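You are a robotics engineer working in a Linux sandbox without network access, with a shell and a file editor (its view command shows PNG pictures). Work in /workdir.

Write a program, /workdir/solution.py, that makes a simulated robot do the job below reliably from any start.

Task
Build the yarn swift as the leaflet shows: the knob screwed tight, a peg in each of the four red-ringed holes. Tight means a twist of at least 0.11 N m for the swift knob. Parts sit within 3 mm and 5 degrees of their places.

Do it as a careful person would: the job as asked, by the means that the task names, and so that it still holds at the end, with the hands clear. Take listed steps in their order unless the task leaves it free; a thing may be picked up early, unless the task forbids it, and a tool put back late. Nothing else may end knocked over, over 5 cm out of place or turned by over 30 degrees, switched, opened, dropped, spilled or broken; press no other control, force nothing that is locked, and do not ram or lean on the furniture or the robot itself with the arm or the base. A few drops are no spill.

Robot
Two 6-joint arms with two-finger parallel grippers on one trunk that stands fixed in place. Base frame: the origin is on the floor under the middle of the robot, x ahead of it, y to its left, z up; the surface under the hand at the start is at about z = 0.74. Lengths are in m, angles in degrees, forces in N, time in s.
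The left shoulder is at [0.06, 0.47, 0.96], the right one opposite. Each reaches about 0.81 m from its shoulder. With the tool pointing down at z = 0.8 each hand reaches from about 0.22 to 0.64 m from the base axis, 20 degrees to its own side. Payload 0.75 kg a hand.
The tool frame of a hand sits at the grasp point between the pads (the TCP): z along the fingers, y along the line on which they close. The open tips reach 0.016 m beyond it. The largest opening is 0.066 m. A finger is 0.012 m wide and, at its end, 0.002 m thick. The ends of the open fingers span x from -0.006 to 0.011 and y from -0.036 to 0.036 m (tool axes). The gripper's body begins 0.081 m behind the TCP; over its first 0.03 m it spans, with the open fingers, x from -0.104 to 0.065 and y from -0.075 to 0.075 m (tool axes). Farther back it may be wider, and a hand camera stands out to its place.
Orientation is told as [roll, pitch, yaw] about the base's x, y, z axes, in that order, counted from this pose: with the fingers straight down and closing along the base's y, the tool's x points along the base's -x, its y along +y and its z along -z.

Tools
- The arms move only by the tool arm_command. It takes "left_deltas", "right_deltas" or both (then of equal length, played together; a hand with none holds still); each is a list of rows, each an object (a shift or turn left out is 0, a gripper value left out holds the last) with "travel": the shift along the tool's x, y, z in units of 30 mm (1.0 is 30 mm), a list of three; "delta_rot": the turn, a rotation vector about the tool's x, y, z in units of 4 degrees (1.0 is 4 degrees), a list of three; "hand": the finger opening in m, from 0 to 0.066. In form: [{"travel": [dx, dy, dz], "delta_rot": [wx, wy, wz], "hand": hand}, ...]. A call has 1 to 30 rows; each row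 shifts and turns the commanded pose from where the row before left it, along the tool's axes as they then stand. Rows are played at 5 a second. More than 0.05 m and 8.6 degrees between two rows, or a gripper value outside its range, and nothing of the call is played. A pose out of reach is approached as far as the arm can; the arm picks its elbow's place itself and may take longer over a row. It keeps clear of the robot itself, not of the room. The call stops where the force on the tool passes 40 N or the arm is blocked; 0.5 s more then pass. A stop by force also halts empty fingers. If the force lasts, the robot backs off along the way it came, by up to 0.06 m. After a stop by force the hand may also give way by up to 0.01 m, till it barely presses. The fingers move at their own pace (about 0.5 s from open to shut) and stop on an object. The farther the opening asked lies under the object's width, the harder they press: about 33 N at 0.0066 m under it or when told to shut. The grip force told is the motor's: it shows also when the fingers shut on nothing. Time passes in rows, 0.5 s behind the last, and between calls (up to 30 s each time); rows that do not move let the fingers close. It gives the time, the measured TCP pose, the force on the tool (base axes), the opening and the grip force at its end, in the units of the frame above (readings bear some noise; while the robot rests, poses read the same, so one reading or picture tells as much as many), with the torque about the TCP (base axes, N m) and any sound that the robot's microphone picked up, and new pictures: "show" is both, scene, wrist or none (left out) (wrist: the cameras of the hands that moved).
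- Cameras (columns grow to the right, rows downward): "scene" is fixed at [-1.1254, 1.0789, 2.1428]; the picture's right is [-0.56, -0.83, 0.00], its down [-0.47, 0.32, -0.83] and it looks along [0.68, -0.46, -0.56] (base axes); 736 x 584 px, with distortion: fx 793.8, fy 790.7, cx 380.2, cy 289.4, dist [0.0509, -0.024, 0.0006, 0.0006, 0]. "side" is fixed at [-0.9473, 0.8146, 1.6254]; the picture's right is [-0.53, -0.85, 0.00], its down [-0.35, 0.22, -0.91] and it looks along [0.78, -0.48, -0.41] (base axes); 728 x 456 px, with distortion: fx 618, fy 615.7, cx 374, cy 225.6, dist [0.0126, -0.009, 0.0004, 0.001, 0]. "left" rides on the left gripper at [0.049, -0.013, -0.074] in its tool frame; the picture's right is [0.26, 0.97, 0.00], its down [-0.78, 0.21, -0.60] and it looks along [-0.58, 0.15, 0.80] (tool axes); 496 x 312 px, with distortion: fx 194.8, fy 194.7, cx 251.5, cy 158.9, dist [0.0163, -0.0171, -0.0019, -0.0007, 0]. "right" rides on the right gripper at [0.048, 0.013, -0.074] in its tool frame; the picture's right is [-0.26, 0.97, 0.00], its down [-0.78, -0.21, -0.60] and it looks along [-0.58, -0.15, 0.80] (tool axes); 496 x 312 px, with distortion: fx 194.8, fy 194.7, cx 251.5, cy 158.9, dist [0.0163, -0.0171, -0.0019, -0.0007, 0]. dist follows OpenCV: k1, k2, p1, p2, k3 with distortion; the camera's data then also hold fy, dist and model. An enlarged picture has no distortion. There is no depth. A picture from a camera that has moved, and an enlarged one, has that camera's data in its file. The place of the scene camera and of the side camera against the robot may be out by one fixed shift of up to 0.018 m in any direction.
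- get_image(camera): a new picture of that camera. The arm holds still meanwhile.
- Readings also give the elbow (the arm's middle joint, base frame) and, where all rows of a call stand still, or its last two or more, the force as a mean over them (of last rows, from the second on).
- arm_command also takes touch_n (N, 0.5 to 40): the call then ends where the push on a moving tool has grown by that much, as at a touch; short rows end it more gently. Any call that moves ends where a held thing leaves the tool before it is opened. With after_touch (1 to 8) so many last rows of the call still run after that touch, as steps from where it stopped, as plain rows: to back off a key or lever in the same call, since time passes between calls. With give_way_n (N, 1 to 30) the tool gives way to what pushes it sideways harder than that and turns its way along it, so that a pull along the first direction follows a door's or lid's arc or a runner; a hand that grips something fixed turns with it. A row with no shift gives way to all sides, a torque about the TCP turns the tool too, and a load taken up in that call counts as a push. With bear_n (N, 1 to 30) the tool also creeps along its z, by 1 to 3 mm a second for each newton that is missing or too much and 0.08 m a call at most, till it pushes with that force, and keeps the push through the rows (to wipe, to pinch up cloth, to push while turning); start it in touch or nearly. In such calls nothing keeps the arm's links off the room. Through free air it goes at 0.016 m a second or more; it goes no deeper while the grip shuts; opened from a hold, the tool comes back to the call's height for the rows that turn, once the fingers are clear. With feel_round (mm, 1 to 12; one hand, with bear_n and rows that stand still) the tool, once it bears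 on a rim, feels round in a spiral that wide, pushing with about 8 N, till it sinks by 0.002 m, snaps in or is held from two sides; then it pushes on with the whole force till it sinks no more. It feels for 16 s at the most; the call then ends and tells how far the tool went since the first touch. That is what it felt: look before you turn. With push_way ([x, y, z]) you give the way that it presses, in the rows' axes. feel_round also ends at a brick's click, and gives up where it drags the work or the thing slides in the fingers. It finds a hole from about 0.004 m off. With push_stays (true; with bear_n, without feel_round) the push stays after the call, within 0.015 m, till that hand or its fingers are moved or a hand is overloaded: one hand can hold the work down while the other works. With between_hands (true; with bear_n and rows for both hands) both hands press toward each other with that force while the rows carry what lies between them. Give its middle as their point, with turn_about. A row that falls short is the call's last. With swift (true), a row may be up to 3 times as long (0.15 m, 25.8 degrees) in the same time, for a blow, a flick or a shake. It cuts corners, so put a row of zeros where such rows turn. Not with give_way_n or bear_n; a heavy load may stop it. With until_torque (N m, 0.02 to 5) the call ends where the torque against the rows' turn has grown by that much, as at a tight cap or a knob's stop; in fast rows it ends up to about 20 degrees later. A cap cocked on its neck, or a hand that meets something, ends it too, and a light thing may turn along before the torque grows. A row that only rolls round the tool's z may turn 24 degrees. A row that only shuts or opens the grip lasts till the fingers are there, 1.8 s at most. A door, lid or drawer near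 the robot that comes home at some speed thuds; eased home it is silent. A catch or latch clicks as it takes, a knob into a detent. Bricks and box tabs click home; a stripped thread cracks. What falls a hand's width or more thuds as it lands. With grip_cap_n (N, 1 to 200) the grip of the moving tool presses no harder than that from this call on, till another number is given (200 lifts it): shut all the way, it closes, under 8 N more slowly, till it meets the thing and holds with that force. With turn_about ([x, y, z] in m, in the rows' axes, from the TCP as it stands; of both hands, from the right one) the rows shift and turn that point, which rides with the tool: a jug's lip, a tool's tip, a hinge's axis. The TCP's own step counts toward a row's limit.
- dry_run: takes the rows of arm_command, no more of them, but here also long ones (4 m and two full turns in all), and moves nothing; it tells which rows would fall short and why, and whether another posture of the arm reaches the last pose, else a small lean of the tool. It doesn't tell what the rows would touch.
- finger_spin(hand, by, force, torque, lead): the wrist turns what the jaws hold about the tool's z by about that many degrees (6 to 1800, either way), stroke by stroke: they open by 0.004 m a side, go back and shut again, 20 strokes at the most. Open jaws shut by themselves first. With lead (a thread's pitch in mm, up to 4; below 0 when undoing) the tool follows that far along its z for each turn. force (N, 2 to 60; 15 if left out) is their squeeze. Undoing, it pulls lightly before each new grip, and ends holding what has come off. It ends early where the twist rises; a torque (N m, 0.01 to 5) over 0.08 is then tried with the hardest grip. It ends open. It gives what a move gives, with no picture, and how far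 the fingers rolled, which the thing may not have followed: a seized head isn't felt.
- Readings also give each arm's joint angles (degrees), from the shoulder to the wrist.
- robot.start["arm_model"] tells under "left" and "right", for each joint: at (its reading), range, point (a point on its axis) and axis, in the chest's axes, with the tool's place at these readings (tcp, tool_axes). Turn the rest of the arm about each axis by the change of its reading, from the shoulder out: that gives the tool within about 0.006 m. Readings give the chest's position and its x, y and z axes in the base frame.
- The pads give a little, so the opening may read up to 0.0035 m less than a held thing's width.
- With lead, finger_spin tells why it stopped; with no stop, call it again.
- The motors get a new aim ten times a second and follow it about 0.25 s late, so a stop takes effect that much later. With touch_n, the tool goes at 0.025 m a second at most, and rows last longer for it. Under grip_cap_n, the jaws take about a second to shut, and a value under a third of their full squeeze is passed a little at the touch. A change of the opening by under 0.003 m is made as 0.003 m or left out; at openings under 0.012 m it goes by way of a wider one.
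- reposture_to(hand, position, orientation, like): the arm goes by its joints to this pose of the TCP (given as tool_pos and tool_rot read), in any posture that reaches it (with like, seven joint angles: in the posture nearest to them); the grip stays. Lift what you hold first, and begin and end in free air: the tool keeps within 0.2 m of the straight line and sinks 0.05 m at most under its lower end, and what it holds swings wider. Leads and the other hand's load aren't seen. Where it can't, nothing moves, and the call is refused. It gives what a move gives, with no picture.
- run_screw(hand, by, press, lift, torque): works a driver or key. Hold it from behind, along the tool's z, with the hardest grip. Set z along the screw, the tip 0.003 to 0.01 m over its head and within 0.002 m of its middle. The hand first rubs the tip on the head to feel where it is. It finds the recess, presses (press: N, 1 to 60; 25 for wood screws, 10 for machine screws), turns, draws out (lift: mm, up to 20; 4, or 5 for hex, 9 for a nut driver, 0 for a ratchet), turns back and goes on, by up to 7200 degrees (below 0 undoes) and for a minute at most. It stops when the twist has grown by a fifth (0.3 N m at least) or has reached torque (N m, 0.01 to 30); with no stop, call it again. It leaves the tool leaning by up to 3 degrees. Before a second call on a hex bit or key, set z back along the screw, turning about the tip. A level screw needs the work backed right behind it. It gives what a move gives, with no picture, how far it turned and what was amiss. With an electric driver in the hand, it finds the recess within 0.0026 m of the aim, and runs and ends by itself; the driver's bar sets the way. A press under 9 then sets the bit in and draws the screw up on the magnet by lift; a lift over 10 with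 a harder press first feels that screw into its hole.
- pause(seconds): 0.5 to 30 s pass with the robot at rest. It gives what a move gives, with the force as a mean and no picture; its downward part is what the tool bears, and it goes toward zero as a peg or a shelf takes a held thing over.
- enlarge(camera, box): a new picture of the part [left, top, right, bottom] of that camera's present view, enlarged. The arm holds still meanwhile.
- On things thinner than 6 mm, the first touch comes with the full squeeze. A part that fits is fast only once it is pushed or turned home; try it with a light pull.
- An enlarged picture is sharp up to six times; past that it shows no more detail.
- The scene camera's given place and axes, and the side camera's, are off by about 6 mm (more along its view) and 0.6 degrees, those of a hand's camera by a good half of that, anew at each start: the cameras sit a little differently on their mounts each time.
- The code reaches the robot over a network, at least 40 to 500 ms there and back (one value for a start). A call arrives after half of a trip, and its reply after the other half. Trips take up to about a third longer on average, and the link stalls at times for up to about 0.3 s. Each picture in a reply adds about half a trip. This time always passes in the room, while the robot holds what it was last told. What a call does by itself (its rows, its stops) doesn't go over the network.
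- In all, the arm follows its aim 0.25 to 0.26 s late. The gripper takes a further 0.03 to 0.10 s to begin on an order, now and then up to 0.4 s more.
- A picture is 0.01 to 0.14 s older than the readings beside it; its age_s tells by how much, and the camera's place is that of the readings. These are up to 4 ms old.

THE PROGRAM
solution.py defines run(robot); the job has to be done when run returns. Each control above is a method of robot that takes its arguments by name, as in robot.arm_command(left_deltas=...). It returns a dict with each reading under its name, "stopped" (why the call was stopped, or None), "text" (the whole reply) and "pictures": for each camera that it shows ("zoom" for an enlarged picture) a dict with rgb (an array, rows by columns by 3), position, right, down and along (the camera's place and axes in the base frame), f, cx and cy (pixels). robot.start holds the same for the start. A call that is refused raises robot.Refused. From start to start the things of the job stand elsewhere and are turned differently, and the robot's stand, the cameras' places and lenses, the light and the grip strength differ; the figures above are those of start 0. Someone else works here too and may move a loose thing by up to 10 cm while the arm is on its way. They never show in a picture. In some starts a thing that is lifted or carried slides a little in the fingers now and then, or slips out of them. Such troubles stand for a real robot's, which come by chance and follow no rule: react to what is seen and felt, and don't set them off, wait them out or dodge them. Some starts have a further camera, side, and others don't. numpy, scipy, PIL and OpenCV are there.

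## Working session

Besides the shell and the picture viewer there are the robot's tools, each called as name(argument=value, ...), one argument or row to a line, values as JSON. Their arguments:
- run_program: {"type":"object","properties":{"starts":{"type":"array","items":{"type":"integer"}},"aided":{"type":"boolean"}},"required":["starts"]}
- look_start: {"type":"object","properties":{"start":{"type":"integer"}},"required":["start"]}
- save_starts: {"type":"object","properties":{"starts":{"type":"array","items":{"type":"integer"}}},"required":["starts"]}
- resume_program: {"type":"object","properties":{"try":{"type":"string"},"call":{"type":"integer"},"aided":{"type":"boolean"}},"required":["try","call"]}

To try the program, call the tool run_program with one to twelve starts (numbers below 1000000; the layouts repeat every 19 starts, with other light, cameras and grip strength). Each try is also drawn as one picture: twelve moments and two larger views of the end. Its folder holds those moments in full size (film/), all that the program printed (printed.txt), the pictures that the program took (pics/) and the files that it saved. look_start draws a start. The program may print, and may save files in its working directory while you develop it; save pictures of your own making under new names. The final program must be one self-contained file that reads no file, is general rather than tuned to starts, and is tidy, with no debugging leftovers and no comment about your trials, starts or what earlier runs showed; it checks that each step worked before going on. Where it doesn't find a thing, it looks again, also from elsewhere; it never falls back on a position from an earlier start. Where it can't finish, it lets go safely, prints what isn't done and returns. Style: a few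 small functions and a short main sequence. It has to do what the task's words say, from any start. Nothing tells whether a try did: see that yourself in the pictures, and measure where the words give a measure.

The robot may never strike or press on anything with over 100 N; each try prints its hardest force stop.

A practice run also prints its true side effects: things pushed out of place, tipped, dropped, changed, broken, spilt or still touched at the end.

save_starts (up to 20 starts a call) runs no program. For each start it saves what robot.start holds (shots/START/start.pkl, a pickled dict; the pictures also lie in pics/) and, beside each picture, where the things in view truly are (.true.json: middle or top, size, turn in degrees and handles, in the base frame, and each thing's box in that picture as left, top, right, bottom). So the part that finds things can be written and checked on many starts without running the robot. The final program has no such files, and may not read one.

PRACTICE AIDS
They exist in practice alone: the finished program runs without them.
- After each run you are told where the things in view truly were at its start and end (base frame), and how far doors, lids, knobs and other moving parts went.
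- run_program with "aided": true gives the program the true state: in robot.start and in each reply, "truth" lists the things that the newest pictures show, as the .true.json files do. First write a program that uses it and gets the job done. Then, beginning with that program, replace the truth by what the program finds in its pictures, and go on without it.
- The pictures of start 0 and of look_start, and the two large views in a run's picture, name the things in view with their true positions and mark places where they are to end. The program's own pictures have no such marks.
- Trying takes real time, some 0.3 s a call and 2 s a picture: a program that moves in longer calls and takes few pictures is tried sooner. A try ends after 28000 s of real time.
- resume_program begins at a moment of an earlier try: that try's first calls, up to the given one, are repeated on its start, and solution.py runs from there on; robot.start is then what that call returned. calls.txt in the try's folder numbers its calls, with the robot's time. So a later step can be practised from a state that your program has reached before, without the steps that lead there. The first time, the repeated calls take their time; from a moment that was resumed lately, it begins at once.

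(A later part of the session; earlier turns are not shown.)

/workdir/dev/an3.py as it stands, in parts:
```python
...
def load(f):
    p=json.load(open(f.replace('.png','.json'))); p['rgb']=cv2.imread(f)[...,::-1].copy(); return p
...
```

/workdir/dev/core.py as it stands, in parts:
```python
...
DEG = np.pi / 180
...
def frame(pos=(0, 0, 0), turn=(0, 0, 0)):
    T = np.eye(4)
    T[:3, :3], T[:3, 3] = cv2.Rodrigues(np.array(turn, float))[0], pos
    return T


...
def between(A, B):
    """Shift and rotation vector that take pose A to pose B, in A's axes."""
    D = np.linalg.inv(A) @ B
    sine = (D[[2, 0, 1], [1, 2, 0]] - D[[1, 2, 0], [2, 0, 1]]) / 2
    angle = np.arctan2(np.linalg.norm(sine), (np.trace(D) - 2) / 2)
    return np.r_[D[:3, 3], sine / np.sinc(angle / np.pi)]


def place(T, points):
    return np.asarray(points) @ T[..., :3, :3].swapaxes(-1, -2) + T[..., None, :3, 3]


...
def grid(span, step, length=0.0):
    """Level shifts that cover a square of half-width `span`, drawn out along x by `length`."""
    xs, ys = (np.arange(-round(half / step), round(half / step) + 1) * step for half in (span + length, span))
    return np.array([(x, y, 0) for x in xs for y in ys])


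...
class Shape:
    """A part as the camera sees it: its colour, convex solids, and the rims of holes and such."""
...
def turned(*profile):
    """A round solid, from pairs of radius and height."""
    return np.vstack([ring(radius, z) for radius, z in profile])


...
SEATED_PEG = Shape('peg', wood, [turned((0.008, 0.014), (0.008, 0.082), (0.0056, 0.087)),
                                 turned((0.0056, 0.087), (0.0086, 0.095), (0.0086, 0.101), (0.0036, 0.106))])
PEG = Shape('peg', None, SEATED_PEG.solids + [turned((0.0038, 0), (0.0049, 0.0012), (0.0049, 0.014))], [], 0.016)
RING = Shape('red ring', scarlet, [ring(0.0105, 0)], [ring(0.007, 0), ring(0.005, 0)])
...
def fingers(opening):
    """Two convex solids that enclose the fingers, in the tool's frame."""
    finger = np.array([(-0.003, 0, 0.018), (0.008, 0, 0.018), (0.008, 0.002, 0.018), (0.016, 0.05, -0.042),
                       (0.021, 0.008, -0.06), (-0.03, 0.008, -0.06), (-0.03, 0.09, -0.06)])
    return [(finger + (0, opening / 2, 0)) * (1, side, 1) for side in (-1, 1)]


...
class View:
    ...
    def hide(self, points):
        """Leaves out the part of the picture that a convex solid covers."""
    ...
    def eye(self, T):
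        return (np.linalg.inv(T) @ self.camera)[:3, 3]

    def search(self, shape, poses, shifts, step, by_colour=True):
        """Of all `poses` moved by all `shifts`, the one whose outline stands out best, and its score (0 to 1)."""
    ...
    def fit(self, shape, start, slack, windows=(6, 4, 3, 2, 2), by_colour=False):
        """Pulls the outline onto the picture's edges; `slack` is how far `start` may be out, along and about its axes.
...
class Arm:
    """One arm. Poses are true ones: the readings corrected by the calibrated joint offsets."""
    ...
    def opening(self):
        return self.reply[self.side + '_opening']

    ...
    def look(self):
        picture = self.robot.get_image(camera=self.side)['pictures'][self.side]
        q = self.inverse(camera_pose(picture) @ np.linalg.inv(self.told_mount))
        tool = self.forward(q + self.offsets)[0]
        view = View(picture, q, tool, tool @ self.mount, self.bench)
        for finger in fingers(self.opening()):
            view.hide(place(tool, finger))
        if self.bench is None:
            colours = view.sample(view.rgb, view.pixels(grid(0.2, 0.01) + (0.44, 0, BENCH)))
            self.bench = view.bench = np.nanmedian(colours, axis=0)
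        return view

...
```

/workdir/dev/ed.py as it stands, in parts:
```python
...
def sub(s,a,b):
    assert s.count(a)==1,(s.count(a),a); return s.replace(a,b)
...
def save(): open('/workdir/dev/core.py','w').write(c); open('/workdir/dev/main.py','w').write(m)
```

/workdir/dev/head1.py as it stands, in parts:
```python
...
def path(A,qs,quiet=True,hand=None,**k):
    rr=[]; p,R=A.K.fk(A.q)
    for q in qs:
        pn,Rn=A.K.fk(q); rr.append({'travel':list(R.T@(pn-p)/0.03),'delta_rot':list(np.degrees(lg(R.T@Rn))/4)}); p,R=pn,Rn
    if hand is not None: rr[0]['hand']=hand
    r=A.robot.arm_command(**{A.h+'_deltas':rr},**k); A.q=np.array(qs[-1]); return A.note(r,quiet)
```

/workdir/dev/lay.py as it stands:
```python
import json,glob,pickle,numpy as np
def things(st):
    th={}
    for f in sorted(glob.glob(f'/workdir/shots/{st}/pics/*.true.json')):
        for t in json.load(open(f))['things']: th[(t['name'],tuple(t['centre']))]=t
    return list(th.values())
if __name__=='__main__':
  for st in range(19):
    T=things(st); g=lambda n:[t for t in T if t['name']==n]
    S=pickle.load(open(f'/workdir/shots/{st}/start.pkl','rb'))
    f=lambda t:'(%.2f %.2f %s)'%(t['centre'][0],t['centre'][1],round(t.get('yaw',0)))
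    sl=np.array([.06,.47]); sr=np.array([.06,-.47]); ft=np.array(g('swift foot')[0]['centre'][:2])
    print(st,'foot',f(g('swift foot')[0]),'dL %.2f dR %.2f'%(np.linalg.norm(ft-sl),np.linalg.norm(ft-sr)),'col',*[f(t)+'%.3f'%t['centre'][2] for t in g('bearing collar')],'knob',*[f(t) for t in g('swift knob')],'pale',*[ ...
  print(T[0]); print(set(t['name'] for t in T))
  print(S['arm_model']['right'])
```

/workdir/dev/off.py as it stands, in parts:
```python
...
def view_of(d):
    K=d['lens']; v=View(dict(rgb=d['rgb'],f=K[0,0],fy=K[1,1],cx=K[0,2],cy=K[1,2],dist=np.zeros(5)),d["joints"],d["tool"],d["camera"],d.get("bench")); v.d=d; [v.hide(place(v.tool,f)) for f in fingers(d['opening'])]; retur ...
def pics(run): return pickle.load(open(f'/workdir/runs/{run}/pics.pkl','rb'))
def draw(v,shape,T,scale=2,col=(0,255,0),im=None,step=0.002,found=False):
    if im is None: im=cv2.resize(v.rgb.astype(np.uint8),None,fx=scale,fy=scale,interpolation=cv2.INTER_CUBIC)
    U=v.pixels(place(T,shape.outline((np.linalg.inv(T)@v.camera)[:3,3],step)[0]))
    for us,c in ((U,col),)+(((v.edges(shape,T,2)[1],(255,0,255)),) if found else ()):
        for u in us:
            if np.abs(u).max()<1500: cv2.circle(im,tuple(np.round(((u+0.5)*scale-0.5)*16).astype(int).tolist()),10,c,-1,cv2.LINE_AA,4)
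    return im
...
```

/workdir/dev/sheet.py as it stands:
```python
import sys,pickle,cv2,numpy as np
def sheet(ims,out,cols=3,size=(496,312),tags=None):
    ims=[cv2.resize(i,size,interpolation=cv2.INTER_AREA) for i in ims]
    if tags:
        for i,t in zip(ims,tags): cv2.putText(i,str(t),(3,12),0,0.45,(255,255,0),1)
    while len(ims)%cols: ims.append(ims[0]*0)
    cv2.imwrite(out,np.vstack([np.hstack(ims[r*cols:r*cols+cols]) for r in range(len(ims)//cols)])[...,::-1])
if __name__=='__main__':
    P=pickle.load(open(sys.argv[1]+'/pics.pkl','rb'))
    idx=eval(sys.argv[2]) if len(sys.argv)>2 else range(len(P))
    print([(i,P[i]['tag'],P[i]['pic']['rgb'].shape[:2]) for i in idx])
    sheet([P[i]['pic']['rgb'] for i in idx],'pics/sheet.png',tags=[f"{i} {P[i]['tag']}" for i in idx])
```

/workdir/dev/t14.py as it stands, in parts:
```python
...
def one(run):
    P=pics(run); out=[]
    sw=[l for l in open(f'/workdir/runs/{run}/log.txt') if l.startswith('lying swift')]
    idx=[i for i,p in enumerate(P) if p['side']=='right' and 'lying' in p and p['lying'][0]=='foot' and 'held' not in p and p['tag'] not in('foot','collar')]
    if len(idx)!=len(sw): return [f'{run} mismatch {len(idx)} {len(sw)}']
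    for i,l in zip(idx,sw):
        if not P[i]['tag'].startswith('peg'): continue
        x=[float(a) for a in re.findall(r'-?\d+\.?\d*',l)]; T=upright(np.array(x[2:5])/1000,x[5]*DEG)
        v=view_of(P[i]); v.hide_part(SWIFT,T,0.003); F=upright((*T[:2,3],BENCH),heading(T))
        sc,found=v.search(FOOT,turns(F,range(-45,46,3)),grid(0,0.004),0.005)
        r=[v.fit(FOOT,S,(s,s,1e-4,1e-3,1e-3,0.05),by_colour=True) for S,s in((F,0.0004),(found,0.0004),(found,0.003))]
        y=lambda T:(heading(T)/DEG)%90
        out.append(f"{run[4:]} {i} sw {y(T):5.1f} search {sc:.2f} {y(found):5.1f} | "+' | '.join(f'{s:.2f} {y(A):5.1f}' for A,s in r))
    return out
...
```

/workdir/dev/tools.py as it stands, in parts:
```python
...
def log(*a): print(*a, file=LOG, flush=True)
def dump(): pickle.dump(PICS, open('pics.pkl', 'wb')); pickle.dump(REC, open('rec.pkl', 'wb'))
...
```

View /workdir/pics/sheet.png

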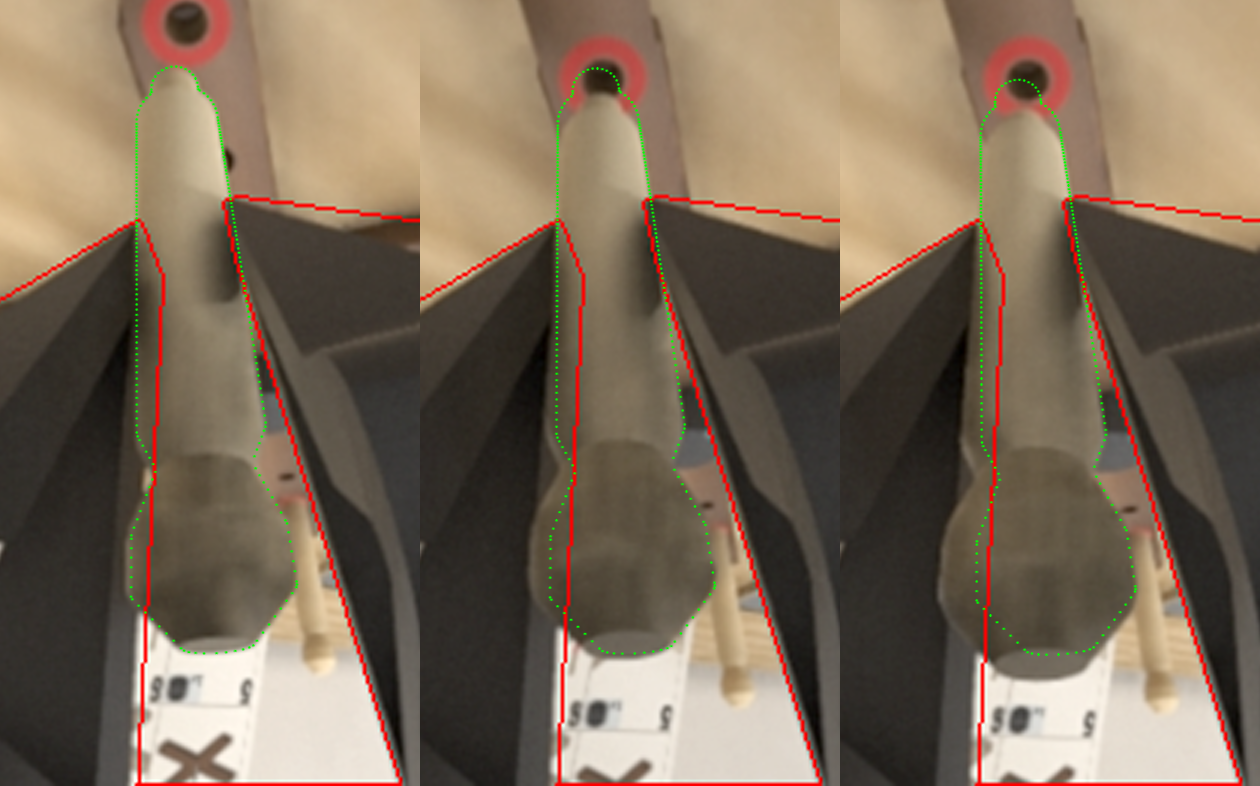

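```bash
cd /workdir; cat > dev/t47.py <<'EOF'
exec(open('/workdir/dev/off.py').read())
from multiprocessing import Pool
def new(view, shape, before, sway, unmask, pitch):
    free=view.free.copy()
    if unmask: view.free[:]=1
    pads = view.tool @ frame((0.004, 0, 0.01))
    poses = [pads @ frame(turn=(0, angle * DEG, 0)) @ np.linalg.inv(pads) @ before for angle in np.arange(-sway, sway + 1, 1.5)]
    slides = grid(0.005, 0.00125, 0.0075)[:, [1, 2, 0]] + (0, 0, 0.0075)
    T = view.search(shape, poses, slides @ view.tool[:3, :3].T, 0.001, by_colour=False)[1]
    slack = np.array((0.004, 0.002, 0.003, 0.005, 0.0005 + pitch * sway, 0.005))
    kept = view.fit(shape, before, slack / 8, (5, 3, 2, 2))
    moved = max((view.fit(shape, start, slack, (5, 3, 2, 2)) for start in (before, T)), key=lambda fit: fit[1])
    T, share = moved if moved[1] - kept[1] > min(60 * np.linalg.norm((moved[0] - kept[0])[:3, 3]), 0.2) else kept
    view.free=free
    return T, share, kept[1], moved[1]
def one(run):
    P=pics(run); out=[]; held=None
    for i,d in enumerate(P):
        if 'held' in d and d['opening']<0.02 and d['tag'].startswith('peg'):
            v=view_of(d); _,T0,before=d['held']
            first='lying' not in d
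            if not first and held is not None: before=v.tool@held
            T,s,k,m=new(v,PEG,before,12,True,float(sys.argv[2])); held=np.linalg.inv(v.tool)@T
            b=between(T0,T)
            out.append((run,i,'lift' if first else 'hover' if 'goal' in d else 'in',s,k,m,b[:3]*1000,np.degrees(b[3:])))
    return out
runs=sorted(os.path.basename(r) for p in sys.argv[1].split(',') for r in glob.glob(f'/workdir/runs/{p}*'))
with Pool(8) as pool: res=sum(pool.map(one,runs),[])
pickle.dump(res,open('/tmp/t47.pkl','wb'))
for kind in ('lift','hover','in'):
    R=[r for r in res if r[2]==kind and not (r[0].endswith('98') and r[1]>85)]
    D=np.array([np.r_[r[6],r[7][1],r[3]] for r in R]); print(kind,len(R),'mean',D.mean(0),'sd',D.std(0),'max',np.abs(D).max(0),'min share',D[:,4].min())
for r in res:
    if r[0].endswith('98') and r[1]>83 or abs(r[6][0])>1.2: print(r[0],r[1],r[2],np.array(r[3:6]),r[6],r[7])
EOF
nproc; time python3 dev/t47.py 052,048 0.002
```

```text
2
lift 92 mean [-0.07 -0.06  0.09 -0.16  0.71] sd [0.35 0.13 0.44 0.4  0.06] max [1.77 0.67 2.08 1.31 0.82] min share 0.5426008968609866
hover 92 mean [-0.08 -0.05  0.05 -0.17  0.7 ] sd [0.35 0.12 0.27 0.46 0.07] max [2.31 0.57 2.04 1.47 0.86] min share 0.48484848484848486
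in 91 mean [ 0.14 -0.07  0.05 -0.27  0.68] sd [0.59 0.15 0.31 1.08 0.07] max [3.19 0.58 1.79 4.4  0.81] min share 0.4778761061946903
048_start82 72 hover [0.64 0.33 0.64] [-1.38 -0.57  0.13] [-0.34  0.09 -0.01]
048_start90 72 in [0.48 0.48 0.61] [-2.2  -0.28  0.5 ] [-0.47 -0.07  0.01]
048_start92 76 in [0.71 0.4  0.71] [ 3.19 -0.04  0.46] [ 0.2  -4.4   0.02]
052_start106 81 in [0.62 0.62 0.65] [ 2.13 -0.51  0.06] [-0.28 -1.36 -0.  ]
052_start107 60 lift [0.68 0.42 0.68] [-1.77  0.67  1.06] [ 0.94  0.21 -0.01]
052_start107 61 hover [0.6  0.54 0.6 ] [-2.31  0.38  0.94] [0.83 0.98 0.  ]
052_start107 82 in [0.65 0.47 0.65] [ 1.83 -0.29  0.6 ] [-0.38 -2.96  0.01]
052_start98 84 lift [0.68 0.56 0.68] [ 0.47  0.12 -0.82] [ 0.31 -0.62  0.  ]
052_start98 85 hover [0.62 0.6  0.62] [-0.01  0.05  0.19] [ 0.02 -0.73 -0.04]
052_start98 86 in [0.66 0.42 0.66] [ 4.48 -0.45  2.19] [-0.51 -6.95  0.01]
052_start98 87 hover [0.64 0.62 0.64] [ 4.57 -0.37  2.16] [-0.49 -6.94  0.  ]
052_start98 88 in [0.71 0.53 0.71] [ 5.12 -0.41  3.63] [-0.54 -9.04  0.02]
052_start98 89 hover [0.73 0.72 0.73] [ 5.28 -0.34  3.74] [-0.5  -9.16  0.01]
052_start98 90 in [0.66 0.62 0.66] [ 4.37 -0.46  4.86] [-0.63 -9.54  0.02]
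052_start98 91 hover [0.68 0.68 0.68] [ 4.19 -0.2   5.  ] [-0.49 -9.58  0.01]
052_start98 92 in [0.69 0.65 0.69] [ 4.35 -0.25  5.6 ] [ -0.57 -10.13  -0.  ]
real	0m25.493s
user	0m47.519s
sys	0m2.273s
```

```bash
cd /workdir; cat > dev/t48.py <<'EOF'
exec(open('/workdir/dev/off.py').read())
res=pickle.load(open('/tmp/t47.pkl','rb')); ims=[]
for run,i in eval(sys.argv[1]):
    d=pics(run)[i]; v=view_of(d); T0=d['held'][1]; S=3
    r=[r for r in res if r[0]==run and r[1]==i][0]; T=T0@frame(r[6]/1000,np.radians(r[7]))
    im=cv2.resize((255*(v.rgb/255.)**0.7).astype(np.uint8),None,fx=S,fy=S,interpolation=cv2.INTER_CUBIC)
    im=draw(v,PEG,T0,S,im=im,step=0.002); im=draw(v,PEG,T,S,(255,0,255),im=im,step=0.002)
    im=im[50*S:290*S,215*S:305*S].copy(); cv2.putText(im,f'{run[4:]} {i}',(5,15),0,0.5,(255,255,0)); ims.append(im)
cv2.imwrite('/workdir/pics/sheet.png',np.hstack(ims)[:,:,::-1])
EOF
python3 dev/t48.py "[('048_start82',72),('052_start107',60),('052_start107',61),('048_start92',76),('052_start98',87),('052_start98',91)]"
```

```text
(no output)
```

View /workdir/pics/sheet.png

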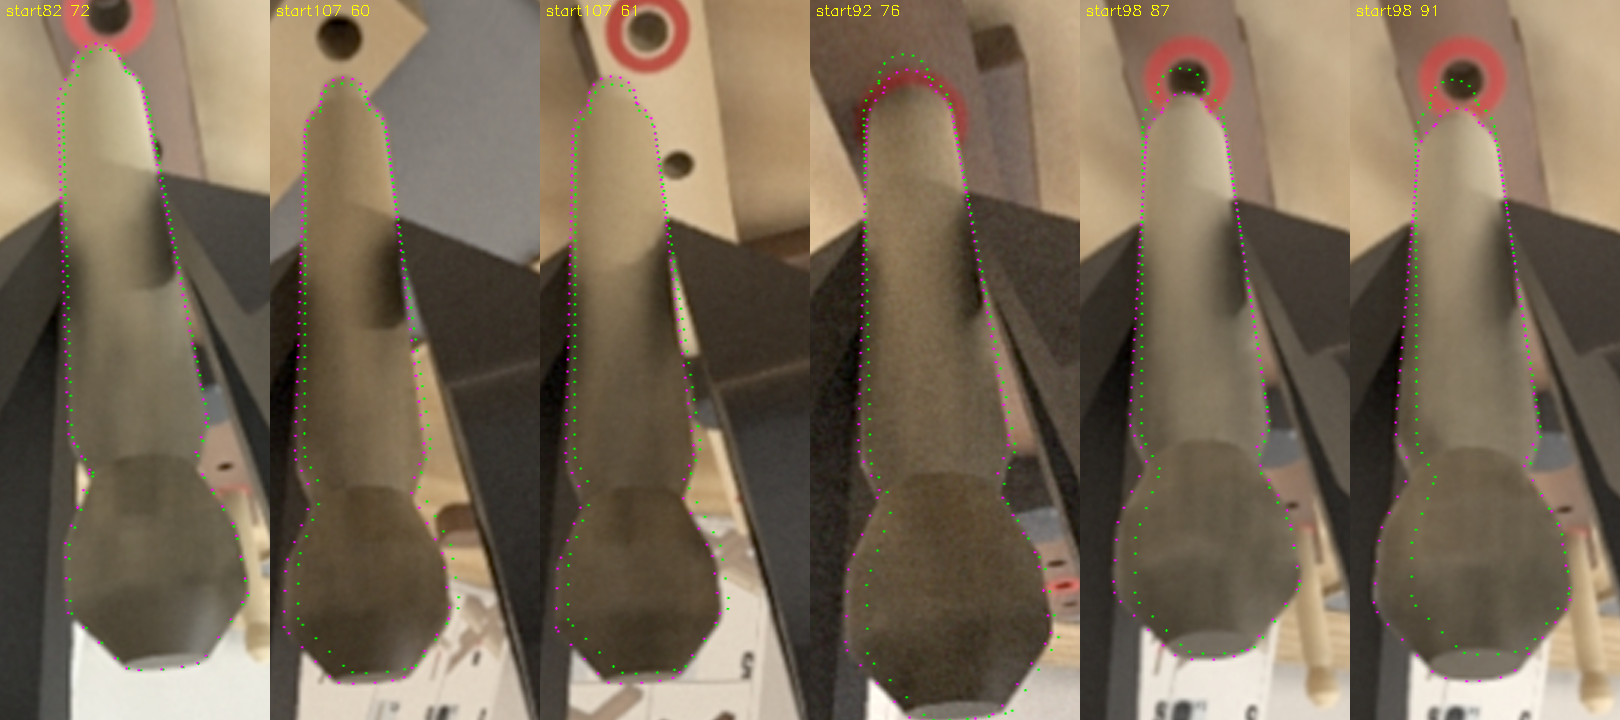

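```bash
cd /workdir; sed -n 852,900p runs/052_start98/log.txt | cut -c1-200; cat dev/t46.py; cat dev/ed.py
```

```text
   r 1 1300.7 at [ 552.6 -343.7  809.9] yaw 94.4 tilt [  0.8 -14.9] lag [ 0.3 -0.8 -3.3] [ 0.1 -0.7  0.7  0.2 -0.6 -0.1] F [0.7, -0.4, 2.4] open 0.0315  
   r 0 1301.9 at [ 552.9 -343.6  809.8] yaw 94.3 tilt [  0.7 -14.9] lag [ 0.6 -0.7 -3.5] [ 0.1 -0.7  0.7  0.2 -0.5 -0.1] F [-0.3, -0.8, 5.2] open 0.0145  
   r 1 1303.0 at [ 553.6 -343.2  812.1] yaw 94.5 tilt [  0.8 -14.9] lag [ -8.3  -1.  -20.4] [-0.  -2.1 -0.2  0.1 -0.5 -0. ] F [4.2, 1.0, -3.8] open 0.0145  
   r 6 1305.2 at [ 556.  -343.2  845.3] yaw 94.4 tilt [  0.6 -14.7] lag [ -5.9  -1.1 -22.2] [-0.  -2.3 -0.3  0.2 -0.  -0.1] F [0.7, 0.3, -4.3] open 0.0145  
held peg 0.55 [-0.25  0.16 -0.2 ] [ 0.01 -0.    0.  ] [17.9  0.2 57.6]
   r 30 1313.0 at [ 317.8 -146.6  898.6] yaw 49.5 tilt [ -9.3 -10.6] lag [-2.8 -3.8 -4.3] [ 0.2 -0.  -0.8 -0.5 -0.   0.6] F [-1.4, -2.9, 1.3] open 0.0145  
   r 2 1314.3 at [ 321.5 -143.2  884.6] yaw 49.5 tilt [ -9.7 -10.6] lag [ 0.9 -0.4 -3.3] [ 0.2 -0.6  0.3 -0.1 -0.2  0.4] F [-0.2, 0.2, 2.6] open 0.0145  
held peg 0.71 [ 0.2   0.12 -1.49] [ 0.08 -0.    0.  ] [18.1  0.3 59.1]
ring 0.79 [ 316.4 -142.8  797.7] yaw 49.3 tilt [0. 0.]
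   r 1 1315.7 at [ 319.4 -142.2  884. ] yaw 49.5 tilt [ -9.6 -10.5] lag [ 1.4 -1.1 -3.9] [ 0.3 -0.8  0.4 -0.3 -0.5  0.8] F [1.1, 1.3, 2.3] open 0.0145  
   r 1 1316.8 at [ 318.6 -142.1  879.3] yaw 49.4 tilt [ -9.9 -11. ] lag [ 1.6 -1.9 -2.5] [ 0.5 -0.4  0.2 -0.6 -0.3  1.1] F [-0.1, 0.0, 2.9] open 0.0145  
   r 1 1318.0 at [ 318.5 -141.4  874.4] yaw 49.5 tilt [ -9.8 -10.9] lag [ 1.9 -1.8 -2.4] [ 0.6 -0.5  0.4 -0.8 -0.5  1.5] F [0.9, 0.7, 1.0] open 0.0145  
   r 1 1319.2 at [ 317.6 -140.2  871.1] yaw 49.0 tilt [-10.2 -10.6] lag [ 1.4 -0.8 -2. ] [ 0.2 -0.6  0.6 -0.1 -0.8  0.2] F [2.6, 0.4, 2.8] open 0.0145  
   r 1 1320.3 at [ 316.9 -140.8  867.8] yaw 49.3 tilt [-10.3 -10.9] lag [ 0.5 -0.7 -2.4] [ 0.1 -0.5  0.3  0.1 -0.4  0.1] F [1.1, 1.3, 1.8] open 0.0145  
   r 1 1321.5 at [ 315.9 -140.5  866.8] yaw 49.4 tilt [-10.  -11.1] lag [-1.1 -0.1 -1.3] [ 0.  -0.3  0.3 -0.4 -0.6  0.4] F [0.2, 0.3, 2.1] open 0.0145  
   r 1 1322.7 at [ 317.2 -142.   865.2] yaw 49.4 tilt [ -9.8 -10.9] lag [-1.4 -1.  -2.9] [ 0.1 -0.4  0.1 -0.6 -0.5  0.7] F [-0.3, -0.6, 2.2] open 0.0145  
   r 1 1323.8 at [ 318.  -142.6  864.1] yaw 49.4 tilt [ -9.8 -10.8] lag [-1.3 -2.4 -3.9] [ 0.3 -0.4 -0.  -0.8 -0.5  1. ] F [-2.2, -1.0, 1.1] open 0.0145  
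   r 1 1325.0 at [ 318.8 -142.9  863.6] yaw 49.3 tilt [-10.1 -10.5] lag [-0.6 -4.  -4.4] [ 0.3 -0.4 -0.1 -0.2 -0.6  0.7] F [-1.5, -2.9, 0.9] open 0.0145  
   r 1 1326.1 at [ 318.1 -142.4  862. ] yaw 49.3 tilt [-10.  -10.4] lag [-0.5 -5.1 -6.1] [ 0.4 -0.6 -0.1 -0.1 -0.7  0.7] F [-2.3, -3.6, 0.1] open 0.0145  
   r 1 1327.3 at [ 316.8 -140.9  862.2] yaw 49.3 tilt [-10.1 -10.5] lag [-1.7 -5.  -5.8] [ 0.2 -0.5 -0.3  0.1 -0.7  0.2] F [-2.0, -2.5, 0.4] open 0.0145  
   r 1 1328.4 at [ 316.5 -139.1  862.6] yaw 49.3 tilt [ -9.9 -11. ] lag [-3.  -3.1 -5.4] [ 0.  -0.5 -0.2 -0.4 -0.7  0.3] F [-1.3, -1.9, 0.9] open 0.0145  
   r 1 1329.6 at [ 318.4 -140.1  862.6] yaw 49.4 tilt [-10. -11.] lag [-2.3 -2.4 -5.4] [ 0.1 -0.7  0.  -0.5 -0.7  0.5] F [-3.0, -1.9, 0.5] open 0.0145  
   r 1 1330.8 at [ 318.5 -140.1  862.6] yaw 49.4 tilt [-10. -11.] lag [-1.7 -1.4 -5.4] [ 0.1 -0.8  0.3 -0.6 -0.8  0.6] F [-0.2, 0.4, 1.2] open 0.0145  
   r 1 1331.9 at [ 319.7 -140.7  861.4] yaw 49.3 tilt [-10.5 -11.2] lag [-0.  -0.9 -6.6] [ 0.1 -1.   0.1 -0.2  0.   0.3] F [1.4, 2.2, -0.2] open 0.0145  
   r 1 1333.1 at [ 318.3 -141.6  860.6] yaw 49.3 tilt [-10.3 -11.1] lag [ 0.3 -1.2 -7.4] [ 0.2 -1.1  0.1 -0.2  0.2  0.4] F [2.5, 3.7, -1.2] open 0.0145  
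   r 1 1334.3 at [ 317.9 -142.   860.3] yaw 49.3 tilt [-10.3 -11. ] lag [ 0.6 -2.  -7.8] [ 0.3 -1.1 -0.1 -0.2  0.3  0.4] F [2.1, 2.1, -1.0] open 0.0145  
   r 1 1335.4 at [ 317.3 -141.5  860.3] yaw 49.2 tilt [-10.3 -11. ] lag [ 0.2 -2.3 -7.7] [ 0.2 -1.  -0.2 -0.1  0.4  0.2] F [1.3, 1.6, -1.3] open 0.0145  
   r 1 1336.6 at [ 316.1 -143.   859.7] yaw 49.6 tilt [-10.  -10.5] lag [-1.4 -4.  -6.3] [ 0.2 -0.7 -0.2  0.  -0.4  0.3] F [-1.0, -1.9, -1.2] open 0.0145  
   r 1 1337.8 at [ 315.3 -141.8  860. ] yaw 49.7 tilt [ -9.7 -10.9] lag [-3.6 -4.4 -6.1] [ 0.1 -0.4 -0.6 -0.6 -0.4  0.9] F [-2.9, -2.9, 0.9] open 0.0145  
   r 1 1338.9 at [ 318.  -141.6  859.3] yaw 49.2 tilt [-10.2 -10.8] lag [-2.8 -4.7 -4.8] [ 0.1 -0.2 -0.5 -0.  -0.4  0.2] F [-2.1, -3.8, 1.3] open 0.0145  
   r 1 1340.1 at [ 318.3 -141.2  856.4] yaw 49.1 tilt [-10.2 -10.7] lag [-2.4 -4.3 -5.6] [ 0.  -0.4 -0.4  0.1 -0.5 -0.1] F [-2.9, -4.0, 1.1] open 0.0145  
   r 1 1341.2 at [ 318.6 -140.9  856.4] yaw 49.1 tilt [-10.2 -10.8] lag [-2.1 -4.  -3.6] [ 0.1 -0.2 -0.3 -0.  -0.7  0.1] F [-0.8, -3.4, 2.0] open 0.0145  
   r 1 1342.4 at [ 319.3 -139.9  855.2] yaw 49.1 tilt [-10.4 -11. ] lag [-1.4 -2.9 -2.9] [ 0.1 -0.2 -0.2 -0.  -0.5  0.1] F [-0.9, -1.2, 2.9] open 0.0145  
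   r 1 1343.6 at [ 319.6 -139.1  853.9] yaw 49.2 tilt [-10.6 -11.3] lag [-1.2 -2.2 -2.1] [ 0.  -0.1 -0.2  0.  -0.3  0.1] F [0.1, -0.4, 3.0] open 0.0145  
   r 1 1344.7 at [ 319.8 -138.9  852.3] yaw 49.2 tilt [-10.6 -11.3] lag [-1.  -2.  -1.8] [ 0.  -0.1 -0.1  0.  -0.3  0.1] F [-0.8, -1.6, 2.7] open 0.0145  
   r 1 1345.9 at [ 320.1 -138.3  851.2] yaw 49.2 tilt [-10.6 -11.3] lag [-0.6 -1.3 -0.9] [ 0.  -0.1  0.   0.  -0.4  0.1] F [-0.3, 0.1, 4.7] open 0.0145  
   r 1 1347.1 at [ 320.6 -137.6  850.7] yaw 49.2 tilt [-10.8 -11.6] lag [-0.1 -0.6  0.7] [ 0.1  0.1  0.1 -0.1 -0.3  0.3] F [-1.4, -0.8, 8.3] open 0.0145  
   r 24 1352.9 at [ 319.1 -140.3  850.3] yaw 49.5 tilt [-11. -12.] lag [ 0.8 -0.3  0.2] [ 0.2  0.1 -0.2 -0.2  0.4  0.6] F [-1.8, -3.3, 7.7] open 0.0145  
   r 24 1358.7 at [ 317.  -142.3  849.9] yaw 49.4 tilt [-10.8 -11.8] lag [ 0.4 -0.8 -0.2] [ 0.2  0.  -0.1 -0.2  0.1  0.6] F [-2.1, -2.5, 6.0] open 0.0145  
   r 24 1364.5 at [ 317.6 -141.9  849.8] yaw 49.4 tilt [-10.8 -11.8] lag [ 1.  -0.5 -0.3] [ 0.2 -0.1  0.  -0.2  0.1  0.6] F [-1.7, -1.6, 5.0] open 0.0145  
   r 1 1365.6 at [ 317.7 -141.9  849.8] yaw 49.4 tilt [-10.8 -11.8] lag [ 1.1 -0.5  1.7] [ 0.2  0.2  0.1 -0.3 -0.3  0.7] F [-2.4, -1.7, 6.8] open 0.0145  
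   r 24 1371.4 at [ 316.3 -142.7  848.2] yaw 49.3 tilt [-10.8 -11.8] lag [ 0.2 -1.1  0.1] [ 0.2  0.1 -0.2 -0.2  0.1  0.5] F [-3.5, -4.5, 8.1] open 0.0145  
held peg 0.55 [ 0.51  0.22 -0.11] [0.24 0.   0.  ] [17.6  0.5 59.3]
ring 0.6 [ 309.8 -148.3  800.6] yaw 49.2 tilt [-0.5 -1. ]
SEAT peg 0 off [-7.71  1.27] F 8.1 [ 316.7 -143.   797.6] yaw 49.3 tilt [0. 0.]
   r 1 1372.7 at [ 317.1 -141.8  850.2] yaw 49.3 tilt [-10.7 -11.6] lag [ -3.6  -4.8 -12.9] [ 0.  -1.6 -0.2 -0.  -0.6  0. ] F [0.1, -0.2, -2.7] open 0.0145  
   r 5 1374.7 at [ 316.8 -141.7  874. ] yaw 49.4 tilt [-10.6 -11.8] lag [ -4.   -4.7 -14.1] [ 0.1 -1.5 -0.5 -0.4 -0.3  0.5] F [-0.1, 0.6, -3.6] open 0.0145  
   r 2 1376.0 at [ 313.5 -146.4  877.4] yaw 49.6 tilt [-9.1 -9.5] lag [ -3.9  -4.8 -12. ] [ 0.1 -1.1 -0.8 -0.3  0.1  0.4] F [-1.3, 0.1, -2.9] open 0.0145  
held peg 0.52 [-0.06 -0.07  0.06] [-0. -0. -0.] [17.7  0.4 59.2]
import glob,re,sys,collections
C=collections.Counter()
for f in sorted(g for k in sys.argv[1:] for g in glob.glob(f'/workdir/runs/{k}_*/log.txt')):
    L=open(f).read().split('\n'); run=f.split('/')[-2]
    for i,l in enumerate(L):
        if l.startswith('SEAT peg'):
            j=i-3; seg=[]
            while L[j].startswith('   '): seg.append(L[j]); j-=1
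            w=sum(s.startswith('   r 24') for s in seg); C[w]+=1
            if w: print(run,l[:52],w,len(seg),L[i-2][:70])
print(C)
import re
c=open('/workdir/dev/core.py').read(); m=open('/workdir/dev/main.py').read()
def sub(s,a,b):
    assert s.count(a)==1,(s.count(a),a); return s.replace(a,b)
def func(s,name,new):
    assert s.count(name)==1,name
    i=s.index(name); ind=len(s[:i])-len(s[:i].rstrip(' '))
    j=re.compile(r'\n\n+ {0,%d}\S'%ind).search(s+'\n\nX',i)
    return s[:i]+new.strip()+s[j.start():]
def save(): open('/workdir/dev/core.py','w').write(c); open('/workdir/dev/main.py','w').write(m)
```

```bash
cd /workdir; python3 - <<'EOF'
exec(open('/workdir/dev/ed.py').read())
c=sub(c,"""PEG = Shape('peg', None, SEATED_PEG.solids + [turned((0.0038, 0), (0.0049, 0.0012), (0.0049, 0.014))], [], 0.016)""",
"""PEG = Shape('peg', None, SEATED_PEG.solids + [turned((0.0038, 0), (0.0049, 0.0012), (0.0049, 0.014))], [], 0.016, 12)""")
c=sub(c,"""        for finger in fingers(self.opening()):
            view.hide(place(tool, finger))
""","""        if self.load is not PEG:    # a peg stands out in front of the fingers
            for finger in fingers(self.opening()):
                view.hide(place(tool, finger))
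""")
save()
EOF
cat > dev/x20.py <<'EOF'


# dev: the first try of every peg is made to miss
_lower = Arm.lower
MISS = [0, False]
def lower(self, goal, held=np.eye(4), mouth=0.0, care=0.0005, wiggles=0, push=3.0, home=0.003):
    if self.load is not PEG:
        MISS[1] = False
    elif home < 0 and not MISS[1]:
        shift = [(0.007, 0), (-0.007, 0), (0.005, 0.004), (-0.009, -0.002)][MISS[0] % 4]
        MISS[0] += 1; MISS[1] = True
        log('FAKE MISS', shift)
        goal = goal @ frame((*shift, 0))
    return _lower(self, goal, held, mouth, care, wiggles, push, home)
Arm.lower = lower
EOF
cat dev/tail.py; awk 'length>120' dev/core.py dev/main.py; python3 dev/logs.py 3000 x20 && timeout 500 python3 dev/mock3.py 0 17 | grep -v slow | tail -12; python3 dev/logs.py 14000 x20
```

```text
_run = run; T0 = time.time()
def run(robot):
    try: _run(robot); log('END', round(time.time() - T0))
    finally: dump()
0 ok 723 calls 18.8 s
17 ok 722 calls 19.1 s
```

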